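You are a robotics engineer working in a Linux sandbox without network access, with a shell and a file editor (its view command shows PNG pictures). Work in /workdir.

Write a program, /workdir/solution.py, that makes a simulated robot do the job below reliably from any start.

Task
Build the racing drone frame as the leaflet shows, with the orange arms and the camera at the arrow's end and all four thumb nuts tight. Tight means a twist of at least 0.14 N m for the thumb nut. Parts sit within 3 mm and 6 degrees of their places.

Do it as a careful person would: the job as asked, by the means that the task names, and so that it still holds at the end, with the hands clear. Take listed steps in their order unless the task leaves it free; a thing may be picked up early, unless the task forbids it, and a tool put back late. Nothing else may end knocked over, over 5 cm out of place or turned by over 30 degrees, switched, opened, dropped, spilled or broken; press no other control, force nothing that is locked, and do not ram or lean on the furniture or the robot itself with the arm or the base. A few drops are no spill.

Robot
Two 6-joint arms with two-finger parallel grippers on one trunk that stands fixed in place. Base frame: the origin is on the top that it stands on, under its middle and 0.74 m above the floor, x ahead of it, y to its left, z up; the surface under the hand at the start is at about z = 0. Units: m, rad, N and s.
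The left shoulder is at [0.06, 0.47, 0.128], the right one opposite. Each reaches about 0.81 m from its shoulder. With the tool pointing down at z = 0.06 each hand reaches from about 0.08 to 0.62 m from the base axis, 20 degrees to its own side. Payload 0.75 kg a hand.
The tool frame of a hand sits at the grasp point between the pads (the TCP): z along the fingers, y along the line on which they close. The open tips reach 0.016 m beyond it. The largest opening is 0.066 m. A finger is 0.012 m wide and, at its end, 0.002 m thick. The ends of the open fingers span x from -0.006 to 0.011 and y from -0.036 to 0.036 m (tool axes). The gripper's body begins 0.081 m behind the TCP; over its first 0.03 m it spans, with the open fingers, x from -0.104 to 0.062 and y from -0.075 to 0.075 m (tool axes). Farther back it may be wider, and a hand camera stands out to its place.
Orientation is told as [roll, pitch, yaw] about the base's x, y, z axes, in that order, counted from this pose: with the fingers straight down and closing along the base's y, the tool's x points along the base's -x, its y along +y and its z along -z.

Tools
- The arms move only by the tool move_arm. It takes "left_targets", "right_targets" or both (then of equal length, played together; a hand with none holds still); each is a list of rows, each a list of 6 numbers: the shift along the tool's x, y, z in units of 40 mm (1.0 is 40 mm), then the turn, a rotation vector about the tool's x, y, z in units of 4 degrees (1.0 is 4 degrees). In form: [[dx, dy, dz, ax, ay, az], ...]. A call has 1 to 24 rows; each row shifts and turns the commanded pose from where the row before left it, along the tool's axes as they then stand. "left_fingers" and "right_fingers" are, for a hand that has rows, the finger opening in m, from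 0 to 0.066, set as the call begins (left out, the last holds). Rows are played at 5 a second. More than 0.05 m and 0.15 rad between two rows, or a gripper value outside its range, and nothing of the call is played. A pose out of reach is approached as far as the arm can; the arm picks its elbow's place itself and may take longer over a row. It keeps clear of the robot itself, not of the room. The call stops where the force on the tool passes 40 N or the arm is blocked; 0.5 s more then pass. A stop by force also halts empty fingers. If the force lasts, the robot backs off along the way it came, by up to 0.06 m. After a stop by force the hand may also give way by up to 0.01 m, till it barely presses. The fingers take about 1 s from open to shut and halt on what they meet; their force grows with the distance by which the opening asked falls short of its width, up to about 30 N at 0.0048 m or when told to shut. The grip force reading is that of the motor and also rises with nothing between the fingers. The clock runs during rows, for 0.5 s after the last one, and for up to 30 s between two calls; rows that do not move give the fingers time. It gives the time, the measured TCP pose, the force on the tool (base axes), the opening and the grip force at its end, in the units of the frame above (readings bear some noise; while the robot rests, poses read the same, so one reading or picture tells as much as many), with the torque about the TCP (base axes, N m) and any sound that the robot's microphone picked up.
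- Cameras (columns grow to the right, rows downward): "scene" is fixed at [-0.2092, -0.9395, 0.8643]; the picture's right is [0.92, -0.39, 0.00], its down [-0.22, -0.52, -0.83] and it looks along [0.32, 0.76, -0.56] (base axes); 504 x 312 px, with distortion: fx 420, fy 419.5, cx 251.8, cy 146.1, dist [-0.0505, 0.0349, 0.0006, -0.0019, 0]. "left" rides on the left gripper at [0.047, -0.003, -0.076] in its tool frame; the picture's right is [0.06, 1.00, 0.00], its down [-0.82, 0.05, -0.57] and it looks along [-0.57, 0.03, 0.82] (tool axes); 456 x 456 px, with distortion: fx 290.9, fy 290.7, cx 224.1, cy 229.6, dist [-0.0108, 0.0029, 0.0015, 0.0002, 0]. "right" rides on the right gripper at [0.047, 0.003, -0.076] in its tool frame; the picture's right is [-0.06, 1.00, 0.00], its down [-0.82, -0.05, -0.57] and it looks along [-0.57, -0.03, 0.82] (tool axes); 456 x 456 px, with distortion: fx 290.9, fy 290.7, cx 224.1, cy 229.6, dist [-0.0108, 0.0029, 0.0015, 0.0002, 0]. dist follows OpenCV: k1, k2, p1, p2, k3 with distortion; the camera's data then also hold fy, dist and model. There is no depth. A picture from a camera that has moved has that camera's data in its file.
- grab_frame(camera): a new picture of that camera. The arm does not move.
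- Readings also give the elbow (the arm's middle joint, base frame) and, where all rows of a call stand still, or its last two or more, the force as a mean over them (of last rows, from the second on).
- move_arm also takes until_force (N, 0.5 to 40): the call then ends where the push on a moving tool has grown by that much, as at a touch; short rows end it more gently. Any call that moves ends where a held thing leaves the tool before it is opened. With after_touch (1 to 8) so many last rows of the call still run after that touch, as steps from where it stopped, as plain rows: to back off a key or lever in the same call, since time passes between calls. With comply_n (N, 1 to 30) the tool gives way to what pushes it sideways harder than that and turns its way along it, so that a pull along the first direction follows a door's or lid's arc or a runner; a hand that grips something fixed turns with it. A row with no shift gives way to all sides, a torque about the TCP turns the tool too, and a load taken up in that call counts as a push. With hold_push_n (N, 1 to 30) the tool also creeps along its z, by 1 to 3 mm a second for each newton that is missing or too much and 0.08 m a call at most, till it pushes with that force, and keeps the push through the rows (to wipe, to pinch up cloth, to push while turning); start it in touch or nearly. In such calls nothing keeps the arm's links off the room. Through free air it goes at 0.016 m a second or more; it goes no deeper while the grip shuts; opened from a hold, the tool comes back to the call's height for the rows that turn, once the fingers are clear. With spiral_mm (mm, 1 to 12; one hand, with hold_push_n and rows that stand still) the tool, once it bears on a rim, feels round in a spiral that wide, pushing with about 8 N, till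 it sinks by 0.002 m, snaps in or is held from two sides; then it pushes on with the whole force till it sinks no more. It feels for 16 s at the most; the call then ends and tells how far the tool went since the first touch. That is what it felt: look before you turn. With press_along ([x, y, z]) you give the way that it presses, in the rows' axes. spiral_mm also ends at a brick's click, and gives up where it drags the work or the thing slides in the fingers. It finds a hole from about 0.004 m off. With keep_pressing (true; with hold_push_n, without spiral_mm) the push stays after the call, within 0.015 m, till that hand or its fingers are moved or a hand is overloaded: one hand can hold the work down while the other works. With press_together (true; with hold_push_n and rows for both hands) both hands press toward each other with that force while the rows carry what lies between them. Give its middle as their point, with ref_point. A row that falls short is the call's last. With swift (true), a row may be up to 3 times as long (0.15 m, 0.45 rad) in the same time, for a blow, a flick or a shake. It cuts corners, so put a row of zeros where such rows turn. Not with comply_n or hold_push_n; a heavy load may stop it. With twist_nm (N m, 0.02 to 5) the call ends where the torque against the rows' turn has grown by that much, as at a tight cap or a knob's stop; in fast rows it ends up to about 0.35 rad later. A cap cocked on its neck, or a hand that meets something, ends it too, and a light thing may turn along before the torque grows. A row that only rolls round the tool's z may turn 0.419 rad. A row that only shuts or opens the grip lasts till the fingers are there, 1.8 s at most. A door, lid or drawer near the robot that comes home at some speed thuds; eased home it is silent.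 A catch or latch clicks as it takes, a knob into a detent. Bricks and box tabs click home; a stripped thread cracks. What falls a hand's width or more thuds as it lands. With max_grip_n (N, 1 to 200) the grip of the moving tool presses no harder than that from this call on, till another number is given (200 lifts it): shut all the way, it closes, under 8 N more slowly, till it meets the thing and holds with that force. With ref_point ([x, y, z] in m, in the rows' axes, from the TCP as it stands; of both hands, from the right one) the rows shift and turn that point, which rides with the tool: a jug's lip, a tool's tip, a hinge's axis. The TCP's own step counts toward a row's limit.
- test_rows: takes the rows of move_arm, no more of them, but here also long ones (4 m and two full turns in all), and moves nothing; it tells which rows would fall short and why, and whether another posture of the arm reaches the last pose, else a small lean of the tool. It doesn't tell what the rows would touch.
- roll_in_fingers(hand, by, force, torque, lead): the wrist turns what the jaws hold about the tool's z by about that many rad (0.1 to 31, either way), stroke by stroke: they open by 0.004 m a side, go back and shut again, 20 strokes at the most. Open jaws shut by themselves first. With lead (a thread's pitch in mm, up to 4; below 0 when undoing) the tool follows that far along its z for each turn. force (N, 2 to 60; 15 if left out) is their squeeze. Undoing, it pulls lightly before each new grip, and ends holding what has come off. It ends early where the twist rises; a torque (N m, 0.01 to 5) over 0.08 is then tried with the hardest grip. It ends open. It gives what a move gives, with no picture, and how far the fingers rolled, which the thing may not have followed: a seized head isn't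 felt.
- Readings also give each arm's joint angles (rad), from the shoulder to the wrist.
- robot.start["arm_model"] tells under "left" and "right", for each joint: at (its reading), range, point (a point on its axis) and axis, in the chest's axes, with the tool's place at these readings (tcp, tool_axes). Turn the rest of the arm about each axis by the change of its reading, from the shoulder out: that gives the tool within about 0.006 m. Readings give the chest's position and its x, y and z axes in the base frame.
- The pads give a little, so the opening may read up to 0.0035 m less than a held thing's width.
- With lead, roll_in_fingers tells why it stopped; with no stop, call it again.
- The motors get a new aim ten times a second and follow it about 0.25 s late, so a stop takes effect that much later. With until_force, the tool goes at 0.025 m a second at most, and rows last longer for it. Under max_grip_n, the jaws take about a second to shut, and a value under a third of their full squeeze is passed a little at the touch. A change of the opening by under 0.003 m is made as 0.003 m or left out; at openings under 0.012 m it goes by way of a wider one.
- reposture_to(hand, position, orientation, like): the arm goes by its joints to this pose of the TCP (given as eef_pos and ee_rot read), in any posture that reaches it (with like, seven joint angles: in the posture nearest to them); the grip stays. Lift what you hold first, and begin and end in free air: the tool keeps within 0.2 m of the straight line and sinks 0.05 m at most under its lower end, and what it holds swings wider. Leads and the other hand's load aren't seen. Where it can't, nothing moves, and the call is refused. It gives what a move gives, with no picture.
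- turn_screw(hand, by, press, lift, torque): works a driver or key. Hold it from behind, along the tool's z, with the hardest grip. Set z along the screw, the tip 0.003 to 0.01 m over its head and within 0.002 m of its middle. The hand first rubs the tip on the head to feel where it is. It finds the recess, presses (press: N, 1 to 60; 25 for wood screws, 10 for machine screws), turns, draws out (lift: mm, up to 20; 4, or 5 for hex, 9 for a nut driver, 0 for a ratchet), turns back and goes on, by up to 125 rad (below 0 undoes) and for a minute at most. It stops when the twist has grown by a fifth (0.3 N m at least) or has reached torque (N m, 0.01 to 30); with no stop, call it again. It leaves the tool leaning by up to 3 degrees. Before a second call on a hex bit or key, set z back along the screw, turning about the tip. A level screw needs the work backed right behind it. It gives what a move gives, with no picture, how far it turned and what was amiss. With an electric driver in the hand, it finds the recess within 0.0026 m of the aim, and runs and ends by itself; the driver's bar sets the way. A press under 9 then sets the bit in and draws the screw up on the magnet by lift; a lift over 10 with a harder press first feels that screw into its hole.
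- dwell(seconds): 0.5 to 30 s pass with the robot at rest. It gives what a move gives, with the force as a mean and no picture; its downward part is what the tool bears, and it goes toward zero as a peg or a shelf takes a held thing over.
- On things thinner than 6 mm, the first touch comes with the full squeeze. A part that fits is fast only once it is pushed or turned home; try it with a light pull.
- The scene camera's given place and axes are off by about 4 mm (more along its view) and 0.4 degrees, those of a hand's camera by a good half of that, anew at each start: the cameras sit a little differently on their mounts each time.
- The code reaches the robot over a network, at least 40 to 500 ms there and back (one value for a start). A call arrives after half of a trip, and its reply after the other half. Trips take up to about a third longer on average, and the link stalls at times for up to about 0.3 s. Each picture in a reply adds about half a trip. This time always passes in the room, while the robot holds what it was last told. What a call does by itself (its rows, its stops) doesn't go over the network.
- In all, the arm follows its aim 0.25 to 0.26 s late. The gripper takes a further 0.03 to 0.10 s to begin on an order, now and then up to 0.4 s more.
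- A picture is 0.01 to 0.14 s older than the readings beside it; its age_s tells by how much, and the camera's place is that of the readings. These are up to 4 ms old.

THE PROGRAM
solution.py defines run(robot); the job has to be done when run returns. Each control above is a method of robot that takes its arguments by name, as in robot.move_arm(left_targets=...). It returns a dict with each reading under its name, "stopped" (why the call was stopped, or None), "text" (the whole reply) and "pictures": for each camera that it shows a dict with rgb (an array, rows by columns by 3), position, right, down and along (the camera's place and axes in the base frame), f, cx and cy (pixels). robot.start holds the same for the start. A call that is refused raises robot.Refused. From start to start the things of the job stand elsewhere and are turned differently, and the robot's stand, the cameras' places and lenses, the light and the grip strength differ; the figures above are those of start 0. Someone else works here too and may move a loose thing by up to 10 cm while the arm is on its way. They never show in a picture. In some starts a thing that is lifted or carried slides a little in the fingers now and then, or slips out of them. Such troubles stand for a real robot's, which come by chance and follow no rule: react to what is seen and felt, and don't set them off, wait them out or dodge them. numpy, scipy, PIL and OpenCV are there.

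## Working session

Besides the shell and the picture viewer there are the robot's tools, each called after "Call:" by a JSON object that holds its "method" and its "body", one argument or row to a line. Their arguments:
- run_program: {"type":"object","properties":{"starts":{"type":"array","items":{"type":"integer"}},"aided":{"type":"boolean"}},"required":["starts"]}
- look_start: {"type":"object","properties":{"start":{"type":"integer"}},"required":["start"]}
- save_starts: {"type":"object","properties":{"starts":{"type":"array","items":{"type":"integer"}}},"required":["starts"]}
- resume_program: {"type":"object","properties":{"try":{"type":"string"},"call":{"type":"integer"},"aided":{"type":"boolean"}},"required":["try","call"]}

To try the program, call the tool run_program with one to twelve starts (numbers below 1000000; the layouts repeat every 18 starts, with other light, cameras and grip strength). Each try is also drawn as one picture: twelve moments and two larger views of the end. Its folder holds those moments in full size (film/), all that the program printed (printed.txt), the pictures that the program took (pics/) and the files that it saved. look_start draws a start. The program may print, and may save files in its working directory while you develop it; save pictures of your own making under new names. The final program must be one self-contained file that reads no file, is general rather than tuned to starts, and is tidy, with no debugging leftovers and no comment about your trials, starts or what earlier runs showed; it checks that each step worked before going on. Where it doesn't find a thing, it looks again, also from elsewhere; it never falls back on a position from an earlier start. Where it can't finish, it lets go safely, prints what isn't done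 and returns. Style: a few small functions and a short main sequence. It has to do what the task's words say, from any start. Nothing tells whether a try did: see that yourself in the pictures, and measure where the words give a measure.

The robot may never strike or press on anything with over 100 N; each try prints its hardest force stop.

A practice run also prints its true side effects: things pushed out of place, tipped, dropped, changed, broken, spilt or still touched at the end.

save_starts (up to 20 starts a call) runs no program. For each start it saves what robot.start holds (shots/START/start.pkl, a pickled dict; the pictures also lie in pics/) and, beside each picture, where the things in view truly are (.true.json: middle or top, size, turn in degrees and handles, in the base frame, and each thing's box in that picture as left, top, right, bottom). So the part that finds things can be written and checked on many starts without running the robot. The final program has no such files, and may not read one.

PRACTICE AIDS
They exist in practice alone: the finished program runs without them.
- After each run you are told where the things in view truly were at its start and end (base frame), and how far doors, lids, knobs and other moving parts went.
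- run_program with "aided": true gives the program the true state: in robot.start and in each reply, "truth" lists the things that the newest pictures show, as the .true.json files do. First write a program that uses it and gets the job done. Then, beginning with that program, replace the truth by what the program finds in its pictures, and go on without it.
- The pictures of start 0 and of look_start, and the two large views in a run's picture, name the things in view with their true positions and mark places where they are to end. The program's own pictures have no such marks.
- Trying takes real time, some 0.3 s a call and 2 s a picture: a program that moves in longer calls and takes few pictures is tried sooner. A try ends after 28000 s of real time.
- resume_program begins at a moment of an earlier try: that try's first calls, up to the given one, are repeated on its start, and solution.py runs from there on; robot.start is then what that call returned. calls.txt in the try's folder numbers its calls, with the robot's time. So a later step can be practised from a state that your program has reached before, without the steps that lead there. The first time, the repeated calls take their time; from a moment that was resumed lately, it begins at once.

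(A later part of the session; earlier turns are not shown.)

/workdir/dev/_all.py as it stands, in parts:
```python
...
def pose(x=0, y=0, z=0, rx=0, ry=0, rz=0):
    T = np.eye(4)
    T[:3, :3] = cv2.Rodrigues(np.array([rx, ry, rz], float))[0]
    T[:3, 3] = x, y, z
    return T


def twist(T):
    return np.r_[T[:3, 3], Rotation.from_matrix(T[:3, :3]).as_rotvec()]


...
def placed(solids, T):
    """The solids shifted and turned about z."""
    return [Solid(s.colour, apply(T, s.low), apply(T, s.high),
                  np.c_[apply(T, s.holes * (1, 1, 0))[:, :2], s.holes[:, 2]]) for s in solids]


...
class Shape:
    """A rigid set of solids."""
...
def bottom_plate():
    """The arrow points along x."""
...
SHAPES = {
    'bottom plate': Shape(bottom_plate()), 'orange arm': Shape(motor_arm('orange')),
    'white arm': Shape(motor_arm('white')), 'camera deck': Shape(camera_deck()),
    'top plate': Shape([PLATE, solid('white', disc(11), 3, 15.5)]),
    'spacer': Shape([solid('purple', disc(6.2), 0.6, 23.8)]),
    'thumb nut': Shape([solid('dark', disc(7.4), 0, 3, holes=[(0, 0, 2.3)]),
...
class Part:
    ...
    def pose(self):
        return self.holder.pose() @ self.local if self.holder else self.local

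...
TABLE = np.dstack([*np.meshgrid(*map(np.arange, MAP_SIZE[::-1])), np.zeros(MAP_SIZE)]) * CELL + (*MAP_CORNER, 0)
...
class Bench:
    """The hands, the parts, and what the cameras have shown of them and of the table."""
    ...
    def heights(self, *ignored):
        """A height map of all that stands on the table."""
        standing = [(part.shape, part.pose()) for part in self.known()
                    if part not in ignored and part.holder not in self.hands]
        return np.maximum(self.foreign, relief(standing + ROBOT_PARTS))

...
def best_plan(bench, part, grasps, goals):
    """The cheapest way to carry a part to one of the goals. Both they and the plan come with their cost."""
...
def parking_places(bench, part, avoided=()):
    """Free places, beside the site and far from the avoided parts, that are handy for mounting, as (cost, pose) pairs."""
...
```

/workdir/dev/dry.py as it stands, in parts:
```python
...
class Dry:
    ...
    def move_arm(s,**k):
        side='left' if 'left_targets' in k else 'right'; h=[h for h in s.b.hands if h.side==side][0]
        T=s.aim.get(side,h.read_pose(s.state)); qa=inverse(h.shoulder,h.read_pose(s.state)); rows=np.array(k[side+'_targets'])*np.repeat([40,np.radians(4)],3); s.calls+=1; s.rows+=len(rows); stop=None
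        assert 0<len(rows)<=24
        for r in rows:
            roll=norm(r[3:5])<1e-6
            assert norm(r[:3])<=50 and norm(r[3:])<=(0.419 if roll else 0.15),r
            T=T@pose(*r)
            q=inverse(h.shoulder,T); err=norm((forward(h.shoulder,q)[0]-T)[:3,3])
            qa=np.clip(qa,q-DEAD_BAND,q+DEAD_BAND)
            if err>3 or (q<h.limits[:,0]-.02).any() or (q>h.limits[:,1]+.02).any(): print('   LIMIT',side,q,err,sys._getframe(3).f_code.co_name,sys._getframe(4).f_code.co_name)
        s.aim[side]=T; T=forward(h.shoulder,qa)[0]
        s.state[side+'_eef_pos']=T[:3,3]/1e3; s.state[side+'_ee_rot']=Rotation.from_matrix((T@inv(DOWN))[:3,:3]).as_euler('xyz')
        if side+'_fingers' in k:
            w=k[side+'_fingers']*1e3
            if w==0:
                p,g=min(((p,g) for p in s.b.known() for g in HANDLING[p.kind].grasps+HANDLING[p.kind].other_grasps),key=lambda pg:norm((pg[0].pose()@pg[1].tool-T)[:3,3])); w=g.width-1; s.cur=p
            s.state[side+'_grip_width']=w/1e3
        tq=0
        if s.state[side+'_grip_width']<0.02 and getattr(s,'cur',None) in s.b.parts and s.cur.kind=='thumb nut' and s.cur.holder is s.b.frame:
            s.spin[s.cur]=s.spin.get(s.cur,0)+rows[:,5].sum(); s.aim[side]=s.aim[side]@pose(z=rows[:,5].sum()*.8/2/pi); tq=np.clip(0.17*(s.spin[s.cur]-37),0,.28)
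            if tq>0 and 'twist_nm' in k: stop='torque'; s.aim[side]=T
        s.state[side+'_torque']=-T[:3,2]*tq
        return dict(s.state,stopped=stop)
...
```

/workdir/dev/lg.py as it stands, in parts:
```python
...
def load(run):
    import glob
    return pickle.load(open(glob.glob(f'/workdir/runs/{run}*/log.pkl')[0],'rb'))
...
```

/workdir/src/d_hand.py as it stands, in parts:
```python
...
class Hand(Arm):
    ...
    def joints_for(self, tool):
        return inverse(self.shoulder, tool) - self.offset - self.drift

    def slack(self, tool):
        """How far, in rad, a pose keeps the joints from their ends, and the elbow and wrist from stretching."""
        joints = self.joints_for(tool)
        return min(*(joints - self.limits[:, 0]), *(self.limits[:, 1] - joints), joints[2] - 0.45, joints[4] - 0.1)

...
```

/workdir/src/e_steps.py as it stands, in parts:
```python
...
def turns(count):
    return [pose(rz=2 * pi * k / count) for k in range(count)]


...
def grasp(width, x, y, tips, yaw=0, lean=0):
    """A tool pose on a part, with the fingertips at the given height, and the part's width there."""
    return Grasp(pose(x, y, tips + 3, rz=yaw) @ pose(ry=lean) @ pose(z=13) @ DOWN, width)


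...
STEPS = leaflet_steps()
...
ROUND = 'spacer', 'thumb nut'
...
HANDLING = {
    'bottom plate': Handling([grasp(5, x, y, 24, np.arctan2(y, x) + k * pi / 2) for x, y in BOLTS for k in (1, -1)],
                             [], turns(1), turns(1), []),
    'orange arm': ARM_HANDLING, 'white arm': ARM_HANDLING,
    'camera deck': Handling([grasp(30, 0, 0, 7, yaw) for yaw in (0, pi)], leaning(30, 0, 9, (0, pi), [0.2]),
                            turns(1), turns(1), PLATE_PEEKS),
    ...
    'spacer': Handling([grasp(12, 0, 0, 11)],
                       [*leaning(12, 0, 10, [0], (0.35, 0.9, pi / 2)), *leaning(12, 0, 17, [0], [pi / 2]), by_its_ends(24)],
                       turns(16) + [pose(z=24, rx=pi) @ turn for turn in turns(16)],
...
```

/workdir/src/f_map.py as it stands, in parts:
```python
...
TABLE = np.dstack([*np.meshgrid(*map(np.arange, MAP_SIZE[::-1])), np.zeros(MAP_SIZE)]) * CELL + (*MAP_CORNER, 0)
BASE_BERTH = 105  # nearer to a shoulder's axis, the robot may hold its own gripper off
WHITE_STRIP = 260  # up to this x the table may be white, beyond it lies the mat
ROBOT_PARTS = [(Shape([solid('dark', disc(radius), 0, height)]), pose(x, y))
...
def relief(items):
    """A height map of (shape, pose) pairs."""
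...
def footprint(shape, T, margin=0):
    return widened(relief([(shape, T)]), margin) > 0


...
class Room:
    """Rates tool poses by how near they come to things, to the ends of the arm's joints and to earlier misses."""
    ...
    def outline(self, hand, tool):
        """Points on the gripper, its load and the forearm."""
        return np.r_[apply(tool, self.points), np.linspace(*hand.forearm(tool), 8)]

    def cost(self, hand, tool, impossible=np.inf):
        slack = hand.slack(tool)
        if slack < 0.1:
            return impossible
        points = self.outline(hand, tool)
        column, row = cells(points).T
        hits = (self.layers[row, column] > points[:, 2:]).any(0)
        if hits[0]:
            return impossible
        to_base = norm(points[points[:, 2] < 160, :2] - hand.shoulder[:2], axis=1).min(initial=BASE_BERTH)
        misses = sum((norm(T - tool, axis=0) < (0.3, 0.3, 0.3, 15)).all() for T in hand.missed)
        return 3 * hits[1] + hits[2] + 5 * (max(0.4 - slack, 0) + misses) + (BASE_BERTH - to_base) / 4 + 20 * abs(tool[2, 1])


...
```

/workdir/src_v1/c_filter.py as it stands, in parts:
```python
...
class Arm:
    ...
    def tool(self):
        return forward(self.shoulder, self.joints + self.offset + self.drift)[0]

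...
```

```bash
cd /workdir/dev; export OMP_NUM_THREADS=1 OPENBLAS_NUM_THREADS=1; sed -i "s/ s.aim\[side\]=s.aim\[side\]@pose(z=rows\[:,5\].sum()\*.8\/2\/pi);//" dry.py; (python dry.py 0 1 2 3 4 5 6 7 8 > /tmp/d0.txt 2>&1 &); python dry.py 9 10 11 12 13 14 15 16 17 > /tmp/d1.txt 2>&1; sleep 15; cat /tmp/d0.txt /tmp/d1.txt | grep -v "^The frame" | cut -c1-260
```

```text
9 cpu 9 calls 655 rows 2362 pics 198 site [220.   15.    3.1] r:top r l:bot l l6 l4 l8 l4 l7 r4 r5 r4 r7 r6 r4 r5 r4 r7 |c1l m3 0.65/4.6 |c2l m0 0.65/4.8 |c0r m2 0.65/4.9 |c3r m1 0.65/5.1
10 cpu 14 calls 691 rows 2478 pics 213 site [200.   0.   0.] l:spa l l:top l r:thu r l:bot l l8 l4 l6 l5 r7 l8 r8 r5 l5 l7 r5 r8 r5 r:thu r r6 |c2r m0 0.65/4.7 |c3l m1 0.65/4.7 |c1r m3 0.65/4.9 |c0l m2 0.65/4.9
11 cpu 15 calls 681 rows 2497 pics 208 site [220.  15.   0.] r:cam r l:top l r:thu r l:bot l l8 l4 l6 l4 r6 r4 l6 l7 l4 l7 r4 r7 r4 r5 |c3l m1 0.65/4.6 |c0l m2 0.65/4.8 |c2r m0 0.65/4.9 |c1r m3 0.65/5.1
12 cpu 14 calls 693 rows 2516 pics 213 site [220.   15.   -1.6] r:cam r r:top r l:bot l l4 l:ora l l6 l4 l8 r6 r7 r8 r5 l:spa l l8 r6 r7 r4 r5 r4 |c2l m0 0.50/4.6 |c3l m1 0.65/4.8 |c1r m3 0.50/4.9 |c0r m2 0.65/5.1
13 cpu 13 calls 682 rows 2464 pics 208 site [220.  15.   0.] r:cam r l:top l l:bot l l8 l4 l6 l4 r6 l8 l6 r4 r:spa r r5 l7 r4 r7 r4 r5 |c3l m1 0.65/4.6 |c0l m2 0.65/4.8 |c1r m3 0.65/5.1 |c2r m0 0.50/5.9
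14 cpu 12 calls 666 rows 2367 pics 203 site [220.   15.    1.6] l:cam l r:spa r l:bot l l4 l8 l4 l6 l7 r5 r4 r7 r4 r6 r5 r4 r7 r4 |c0l m2 0.65/4.6 |c1l m3 0.65/4.8 |c3r m1 0.65/4.9 |c2r m0 0.65/5.1
  missing white arm
15 cpu 16 calls 669 rows 2373 pics 203 site [220.   15.   -1.6] r:spa r l:bot l l4 l6 r4 l8 r6 r7 l7 l4 r:spa r r4 r6 r7 r4 r5 r4 |c2l m0 0.65/4.6 |c3l m1 0.65/4.8 |c1r m3 0.65/4.9 |c0r m2 0.65/5.1
16 cpu 13 calls 676 rows 2422 pics 208 site [220.  15.   0.] r:top r r:bot r l8 l:ora l l4 l6 l4 r6 r4 r7 r4 r:spa r r5 r6 r4 r7 r4 r5 |c3l m1 0.65/4.6 |c0l m2 0.65/4.8 |c2r m0 0.65/4.9 |c1r m3 0.65/5.1
17 cpu 11 calls 667 rows 2380 pics 203 site [220.  15.   0.] r:spa r l:bot l l8 l4 l6 l4 l7 r4 r7 r4 r:spa r l4 r6 r4 r7 r4 r5 |c3l m1 0.65/4.6 |c0l m2 0.65/4.8 |c2r m0 0.65/4.9 |c1r m3 0.65/5.1
```

```bash
cd /workdir/dev; export OMP_NUM_THREADS=1 OPENBLAS_NUM_THREADS=1; cat /tmp/d0.txt | grep -v "^The frame" | cut -c1-260; cat > lie.py <<'E'
# can a spacer or nut that lies on the half-built frame, or near a shoulder, be taken?
from dry import *
import dry as DR
st=pickle.load(open('/workdir/shots/17/start.pkl','rb')); b=Bench(type('F',(),dict(start=st))())
b.frame.local=b.site=pose(220,15); b.frame.quality=1
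b.frame.shape=Shape(bottom_plate()+[s for kind,seat in STEPS[:8] for s in placed(SHAPES[kind].solids,seat)])
b.mat=(TABLE[...,0]>130)&(TABLE[...,0]<480)&(abs(TABLE[...,1])<500); b.bare=b.mat
rng=np.random.default_rng(0)
H=relief([(b.frame.shape,b.frame.pose())])
for kind in ROUND:
    p=[p for p in b.parts if p.kind==kind][0]; p.quality=1; n=ok=0; used=[]
    while n<30:
        T=pose(220+rng.uniform(-60,60),15+rng.uniform(-60,60),rz=rng.uniform(-pi,pi))@HANDLING[kind].rests[1]
        under=H[footprint(p.shape,T)]
        if under.max()>17 or (under>0).mean()>0 and np.median(under)<under.max()-1: continue
        p.local=pose(z=under.max())@T; n+=1
        if n==1: places=parking_places(b,p)
        G_=HANDLING[kind].grasps+HANDLING[kind].other_grasps
        c,plan=best_plan(b,p,G_,places); ok+=plan is not None; used.append([i for i,g in enumerate(G_) if plan and g is plan.grasp])
    print(kind,ok,n,used)
    for xy in ((177,-418),(160,-440),(130,-380),(190,-470)):
        p.local=pose(*xy); c,plan=best_plan(b,p,G_,parking_places(b,p))
        print(xy,round(c,1),plan and (twist(p.pose()@plan.alias@plan.grasp.tool).round(2),plan.goal[:3,3]))
    p.quality=0
E
python lie.py
```

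```text
0 cpu 12 calls 666 rows 2375 pics 203 site [220.   15.   -1.6] l:cam l l:top l l:bot l l4 l6 l4 l8 l7 r7 r8 r5 r4 l7 r7 r4 r5 r4 |c2l m0 0.65/4.6 |c3l m1 0.65/4.8 |c1r m3 0.65/4.9 |c0r m2 0.65/5.1
1 cpu 14 calls 701 rows 2443 pics 218 site [200.   0.   0.] r:spa r r:spa r l:top l l:bot l l8 l:ora l l4 l6 l:whi l l5 r7 r6 r8 r5 l5 l7 r5 r8 r5 r6 |c3l m1 0.65/4.7 |c2r m0 0.50/4.7 |c0l m2 0.65/4.9 |c1r m3 0.65/4.9
2 cpu 14 calls 666 rows 2387 pics 203 site [240.   15.    3.1] r:cam r r:top r l:bot l l6 l4 l8 l3 r6 r4 r5 r3 r7 r6 r4 r5 r3 r7 |c1l m3 0.65/4.6 |c0r m2 0.65/4.9 |c2l m0 0.65/4.9 |c3r m1 0.50/5.2
3 cpu 21 calls 707 rows 2642 pics 218 site [220.   15.    3.1] r:spa r l:spa l r:spa r l:bot l l6 l:ora l l4 l8 l4 l7 l7 r5 r4 r7 l7 r4 l4 r4 r:thu r l6 |c1l m3 0.65/4.6 |c2l m0 0.65/4.8 |c0r m2 0.65/4.9 |c3r m1 0.65/5.1
4 cpu 19 calls 673 rows 2337 pics 208 site [220.   15.    1.6] r:spa r r:top r l:bot l l4 l8 l4 l6 l7 r5 r4 r7 r:spa r r4 r6 r5 r4 r7 r4 |c0l m2 0.65/4.6 |c1l m3 0.65/4.8 |c3r m1 0.65/4.9 |c2r m0 0.65/5.1
  missing white arm
5 cpu 12 calls 666 rows 2381 pics 203 site [220.  15.   0.] r:spa r l:bot l l8 l4 r5 l:whi l l4 r6 r4 r7 r4 r5 r6 r4 r7 r4 r5 |c0l m2 0.65/4.8 |c1r m3 0.65/5.1 |c3l m1 0.65/6.0 |c2r m0 0.65/6.3
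  missing thumb nut
6 cpu 15 calls 684 rows 2499 pics 208 site [220.   15.   -1.6] r:top r r:thu r l:bot l l4 l6 l4 l8 r6 r7 r8 l4 r:spa r l8 r6 r7 r4 r5 r4 |c2l m0 0.65/4.6 |c3l m1 0.65/4.8 |c1r m3 0.65/4.9 |c0r m2 0.65/5.1
7 cpu 20 calls 681 rows 2441 pics 208 site [220.  15.   0.] l:cam l r:thu r l:bot l l8 l4 l6 l4 l7 l8 r7 r4 r:spa r r5 l7 r4 r7 r4 r5 |c3l m1 0.65/4.6 |c0l m2 0.65/4.8 |c2r m0 0.65/4.9 |c1r m3 0.65/5.1
  missing spacer
8 cpu 15 calls 669 rows 2429 pics 203 site [200.   0.   0.] l:top l r:bot r l8 l:ora l l4 l6 l5 r7 r6 r8 r5 r6 l7 r5 r8 r5 r6 |c3l m1 0.65/4.7 |c2r m0 0.65/4.7 |c0l m2 0.65/4.9 |c1r m3 0.65/4.9
spacer 11 30 [[], [], [8], [], [6], [], [], [8], [], [4], [], [], [], [], [6], [], [], [6], [], [6], [], [4], [], [], [], [], [8], [], [6], [4]]
(177, -418) 7.6 (array([ 181.12, -416.29,   25.21,    0.55,   -2.74,    0.1 ]), array([ 195., -225.,    0.]))
(160, -440) 17.4 (array([ 164.12, -438.29,   25.21,    0.55,   -2.74,    0.1 ]), array([ 195., -175.,    0.]))
(130, -380) 11.9 (array([ 133.15, -376.85,   25.21,    1.08,   -2.6 ,    0.19]), array([ 195., -100.,    0.]))
(190, -470) 7.3 (array([ 194.46, -470.  ,   25.21,   -0.  ,   -2.79,   -0.  ]), array([ 195., -350.,    0.]))
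thumb nut 8 30 [[], [6], [], [], [], [], [], [6], [], [], [], [6], [], [], [], [], [6], [], [6], [], [], [], [6], [6], [6], [], [], [], [], []]
(177, -418) 7.6 (array([ 181.12, -416.29,   19.71,    0.55,   -2.74,    0.1 ]), array([ 195., -225.,    0.]))
(160, -440) 17.4 (array([ 164.12, -438.29,   19.71,    0.55,   -2.74,    0.1 ]), array([ 195., -175.,    0.]))
(130, -380) 11.9 (array([ 133.15, -376.85,   19.71,    1.08,   -2.6 ,    0.19]), array([ 195., -125.,    0.]))
(190, -470) 7.3 (array([ 194.46, -470.  ,   19.71,   -0.  ,   -2.79,   -0.  ]), array([ 195., -350.,    0.]))
```

```bash
cd /workdir; for r in runs/01[5-9]_* runs/02[0-4]_*; do [ -f $r/events.txt ] && grep -H "left the tool" $r/events.txt | grep STOP | cut -c1-100; done; ls -d runs/01[5-9]_* runs/02[0-4]_* | wc -l; cat runs/01[5-9]_*/printed.txt runs/02[0-4]_*/printed.txt | grep "Trying again" | cut -c1-80 | sort | uniq -c | sort -rn | head -20
```

```text
runs/019_start113/events.txt: 157 STOP stopped in row 1 (left hand): the held thing left the tool; t
runs/019_start117/events.txt: 169 STOP stopped in row 1 (left hand): the held thing left the tool; t
runs/020_start118/events.txt: 208 STOP stopped in row 9 (left hand): the held thing left the tool; t
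runs/021_start111/events.txt: 150 STOP stopped in row 1 (left hand): the held thing left the tool; t
runs/021_start118/events.txt: 216 STOP stopped in row 5 (left hand): the held thing left the tool; t
runs/024_start125/events.txt:  54 STOP stopped in row 1 (right hand): the held thing left the tool; 
37
     43 Trying again: the fingers do not get around the motor.
     12 Trying again: the spacer is not down on its seat.
      9 Trying again: the spacer is not where it should be.
      9 Trying again: the camera deck is not down on its seat.
      9 Trying again: stopped in row 1 (left hand): the force on the tool passed its lim
      8 Trying again: the fingers do not get around the spacer.
      7 Trying again: the white arm is not down on its seat.
      6 Trying again: the spacer seems to lie where no hand can take it.
      5 Trying again: the thumb nut is not down on its seat.
      3 Trying again: the thumb nut is not where it should be.
      3 Trying again: the fingers missed the spacer.
      3 Trying again: the bottom plate is not where it should be.
      3 Trying again: stopped in row 1 (left hand): the held thing left the tool; the co
      2 Trying again: the white arm is not where it should be.
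      2 Trying again: the top plate is not where it should be.
      2 Trying again: the fingers do not get around the camera deck.
      2 Trying again: stopped in row 3 (right hand): the force on the tool passed its li
      1 Trying again: the top plate does not go over the bolts.
      1 Trying again: the thumb nut slipped from the fingers.
      1 Trying again: the spacer does not go down to its seat.
```

```bash
cd /workdir; for f in 019_start113:157 019_start117:169 020_start118:208 021_start111:150 021_start118:216; do r=${f%:*}; n=${f#*:}; echo == $f; grep -B4 -A12 "^ *$n STOP" runs/$r/events.txt | grep "> mount\|> put\|> pick\|seek" | cut -c1-170 | head -4; done
```

```text
== 019_start113:157
 156 > mount  plan(white arm#3 left at (320.3 295.9 3.4|-0.01 -0.01 -1.46) grasp (29.0 0.0 17.5|0.00 3.14 0.00) goal (188.9 -18.9 4.6|0.00 -0.01 -2.36))
 161 > pick  plan(white arm#3 left at (321.1 293.7 1.0|-0.03 -0.03 -1.46) grasp (29.0 0.0 17.5|0.00 3.14 0.00) goal (188.9 -18.8 4.6|0.00 -0.01 -2.36))
 170 > mount  plan(white arm#3 left at (321.5 294.9 22.7|-0.04 -0.04 -1.46) grasp (29.0 0.0 17.5|0.00 3.14 0.00) goal (188.8 -18.9 4.6|0.00 -0.00 -2.36))
== 019_start117:169
 168 > mount  plan(white arm#3 left at (480.5 277.2 0.9|-0.04 0.04 1.93) grasp (29.0 0.0 17.5|0.00 3.14 0.00) goal (249.9 -17.3 4.2|-0.00 -0.00 -0.79))
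 173 > pick  plan(white arm#3 left at (479.1 279.3 1.0|0.04 -0.03 1.91) grasp (29.0 0.0 17.5|0.00 3.14 0.00) goal (250.0 -17.4 4.2|-0.00 -0.00 -0.79))
 185 > mount  plan(white arm#3 left at (481.7 278.4 25.2|0.03 -0.02 1.92) grasp (29.0 0.0 17.5|0.00 3.14 0.00) goal (250.3 -17.5 4.2|-0.00 -0.00 -0.79))
== 020_start118:208
 207 > mount  plan(white arm#4 left at (487.1 320.5 22.8|0.04 -0.03 1.50) grasp (29.0 0.0 17.5|0.00 3.14 0.00) goal (168.1 31.2 4.5|-0.00 0.00 2.38))
== 021_start111:150
 140 > pick  plan(orange arm#1 left at (280.6 467.6 1.2|-0.04 -0.03 -1.62) grasp (29.0 0.0 17.5|0.00 3.14 0.00) goal (188.2 17.0 4.0|-0.00 0.00 2.34))
 154 seek left (280.8 469.1 188.6|-0.01 -2.87 0.01) lost: [] found: [[orange arm#1 (282.2 472.1 1.0|-0.03 -0.03 -1.64) 0.981]]
 154 > pick  plan(orange arm#1 left at (282.2 472.1 1.0|-0.03 -0.03 -1.64) grasp (29.0 0.0 17.5|0.00 3.14 0.00) goal (188.1 17.3 4.0|-0.00 0.00 2.34))
 163 > mount  plan(orange arm#1 left at (282.6 473.1 25.7|-0.01 -0.02 -1.64) grasp (29.0 0.0 17.5|0.00 3.14 0.00) goal (188.0 17.4 4.0|-0.00 0.00 2.34))
== 021_start118:216
 215 > mount  plan(white arm#4 left at (485.2 321.2 23.6|0.04 -0.03 1.50) grasp (29.0 0.0 17.5|0.00 3.14 0.00) goal (168.7 29.4 4.8|-0.00 0.00 2.36))
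 220 seek left (384.8 303.7 190.8|0.01 -2.90 -0.00) lost: [] found: [[white arm#4 (472.2 265.3 1.0|0.03 -0.03 1.34) 0.934]]
 220 > pick  plan(white arm#4 left at (472.2 265.3 1.0|0.03 -0.03 1.34) grasp (29.0 0.0 17.5|0.00 3.14 0.00) goal (168.7 29.4 4.8|-0.00 0.00 2.36))
 229 > mount  plan(white arm#4 left at (470.5 268.5 23.2|0.03 -0.03 1.35) grasp (29.0 0.0 17.5|0.00 3.14 0.00) goal (168.7 29.4 4.8|-0.00 0.00 2.36))
```

```bash
cd /workdir; export OMP_NUM_THREADS=1 OPENBLAS_NUM_THREADS=1; python - <<'E'
def sub(f,a,b):
    s=open('src/'+f).read(); assert s.count(a)==1,(f,a,s.count(a)); open('src/'+f,'w').write(s.replace(a,b))
sub('f_map.py','''        to_base = norm(points[points[:, 2] < 160, :2] - hand.shoulder[:2], axis=1).min(initial=BASE_BERTH)
''','''        crowding = max(BASE_BERTH - norm(tool[:3, 3] - 95 * tool[:3, 2] - hand.shoulder + (0, 0, 80)), 0)
''')
sub('f_map.py','(BASE_BERTH - to_base) / 4','crowding / 2.5')
sub('f_map.py',"BASE_BERTH = 105  # nearer to a shoulder's axis, the robot may hold its own gripper off\n","BASE_BERTH = 212  # the robot keeps the middle of a gripper's body almost this far from its arm's base\n")
E
cd dev; python lie.py | grep "^("
```

```text
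(177, -418) 17.8 (array([ 181.12, -416.29,   25.21,    0.55,   -2.74,    0.1 ]), array([ 195., -225.,    0.]))
(160, -440) 30.5 (array([ 164.12, -438.29,   25.21,    0.55,   -2.74,    0.1 ]), array([ 195., -175.,    0.]))
(130, -380) 23.8 (array([ 133.15, -376.85,   25.21,    1.08,   -2.6 ,    0.19]), array([ 195., -100.,    0.]))
(190, -470) 17.3 (array([ 194.46, -470.  ,   25.21,   -0.  ,   -2.79,   -0.  ]), array([ 195., -300.,    0.]))
(177, -418) 18.6 (array([ 181.12, -416.29,   19.71,    0.55,   -2.74,    0.1 ]), array([ 195., -225.,    0.]))
(160, -440) 31.4 (array([ 164.12, -438.29,   19.71,    0.55,   -2.74,    0.1 ]), array([ 195., -175.,    0.]))
(130, -380) 24.7 (array([ 133.15, -376.85,   19.71,    1.08,   -2.6 ,    0.19]), array([ 195., -125.,    0.]))
(190, -470) 18.1 (array([ 194.46, -470.  ,   19.71,   -0.  ,   -2.79,   -0.  ]), array([ 195., -300.,    0.]))
```

```bash
cd /workdir/dev; export OMP_NUM_THREADS=1 OPENBLAS_NUM_THREADS=1; cat > lie2.py <<'E'
from dry import *
st=pickle.load(open('/workdir/shots/17/start.pkl','rb')); b=Bench(type('F',(),dict(start=st))())
h=b.hands[1]; room=Room(b.heights(),23); print(h.limits.T)
for lean in (0.35,0.6,0.75,0.9):
  for sg in (1,-1):
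    g=grasp(12,0,0,10,0,sg*lean); R=[]
    for al in turns(16):
        T=pose(177,-418)@al@g.tool; R.append((room.cost(h,T,99),h.slack(T),norm(T[:3,3]-95*T[:3,2]-h.shoulder+(0,0,80)),room.outline(h,T)[:,2].min(),*h.joints_for(T)))
    R=np.array(R); print(lean*sg,R[R[:,0].argmin()].round(2),R[R[:,2].argmax()].round(2))
E
python lie2.py
```

```text
[[-3.054 -1.815  0.035 -3.054 -1.833 -3.054]
 [ 3.054  1.222  3.107  3.054  2.199  3.054]]
0.35 [ 13.61   0.51 177.98   9.52   0.41  -0.2    2.6    0.01   1.09   0.01] [ 13.61   0.51 177.98   9.52   0.41  -0.2    2.6    0.01   1.09   0.01]
-0.35 [ 99.     0.13 116.28   7.7    0.87  -0.86   2.98  -0.36   0.83   1.09] [ 99.    -0.08 177.98   7.7    0.41  -0.2    2.6    0.01   1.09  -3.13]
0.6 [  6.14   0.64 196.65   9.36   0.41   0.02   2.47   0.01   1.25   0.01] [  6.14   0.64 196.65   9.36   0.41   0.02   2.47   0.01   1.25   0.01]
-0.6 [99.    0.03 93.67  6.37  1.63 -0.85  3.07 -0.69  1.08  2.02] [ 99.    -0.08 196.65   6.37   0.41   0.02   2.47   0.01   1.25  -3.13]
0.75 [  2.23   0.72 206.44   4.3    0.4    0.15   2.39   0.01   1.35   0.01] [  2.23   0.72 206.44   4.3    0.4    0.15   2.39   0.01   1.35   0.01]
-0.75 [  9.87   0.11 193.45   5.77   0.82   0.1    2.46  -0.25   1.3    2.94] [ 99.    -0.08 206.44   5.77   0.4    0.15   2.39   0.01   1.35  -3.13]
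0.9 [ 99.     0.76 210.73 -15.63   0.18   0.26   2.34   0.14   1.43   0.09] [ 99.     0.75 215.08 -15.63   0.4    0.27   2.32   0.01   1.45   0.01]
-0.9 [ 17.05   0.14 182.69   5.32   1.08   0.18   2.49  -0.39   1.33   2.92] [ 99.    -0.08 215.08   5.32   0.4    0.27   2.32   0.01   1.45  -3.14]
```

```bash
cd /workdir; export OMP_NUM_THREADS=1 OPENBLAS_NUM_THREADS=1; sed -i 's/(0.35, 0.9, pi \/ 2/(0.35, 0.72, 0.9, pi \/ 2/' src/e_steps.py; grep -n "0.72" src/e_steps.py | cut -c1-140; cd dev; python lie.py | grep "^(" | head -4; cd ..; ./mk.sh dev/wrap.py; cp -r src /tmp/src_026
```

```text
56:                       [*leaning(12, 0, 10, [0], (0.35, 0.72, 0.9, pi / 2)), *leaning(12, 0, 17, [0], [pi / 2]), by_its_ends(24)],
60:                          [*leaning(19.4, 0, 4.5, [0], (0.35, 0.72, 0.9, pi / 2, pi - 0.7, pi)), by_its_ends(13)],
(177, -418) 8.4 (array([ 184.92, -414.72,   22.77,    0.47,   -2.38,    0.18]), array([ 195., -225.,    0.]))
(160, -440) 17.7 (array([ 167.92, -436.72,   22.77,    0.47,   -2.38,    0.18]), array([ 195., -175.,    0.]))
(130, -380) 13.8 (array([ 136.06, -373.94,   22.77,    0.94,   -2.27,    0.35]), array([ 195., -100.,    0.]))
(190, -470) 7.9 (array([ 198.57, -470.  ,   22.77,   -0.  ,   -2.42,   -0.  ]), array([ 195., -300.,    0.]))
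1751 solution.py
```

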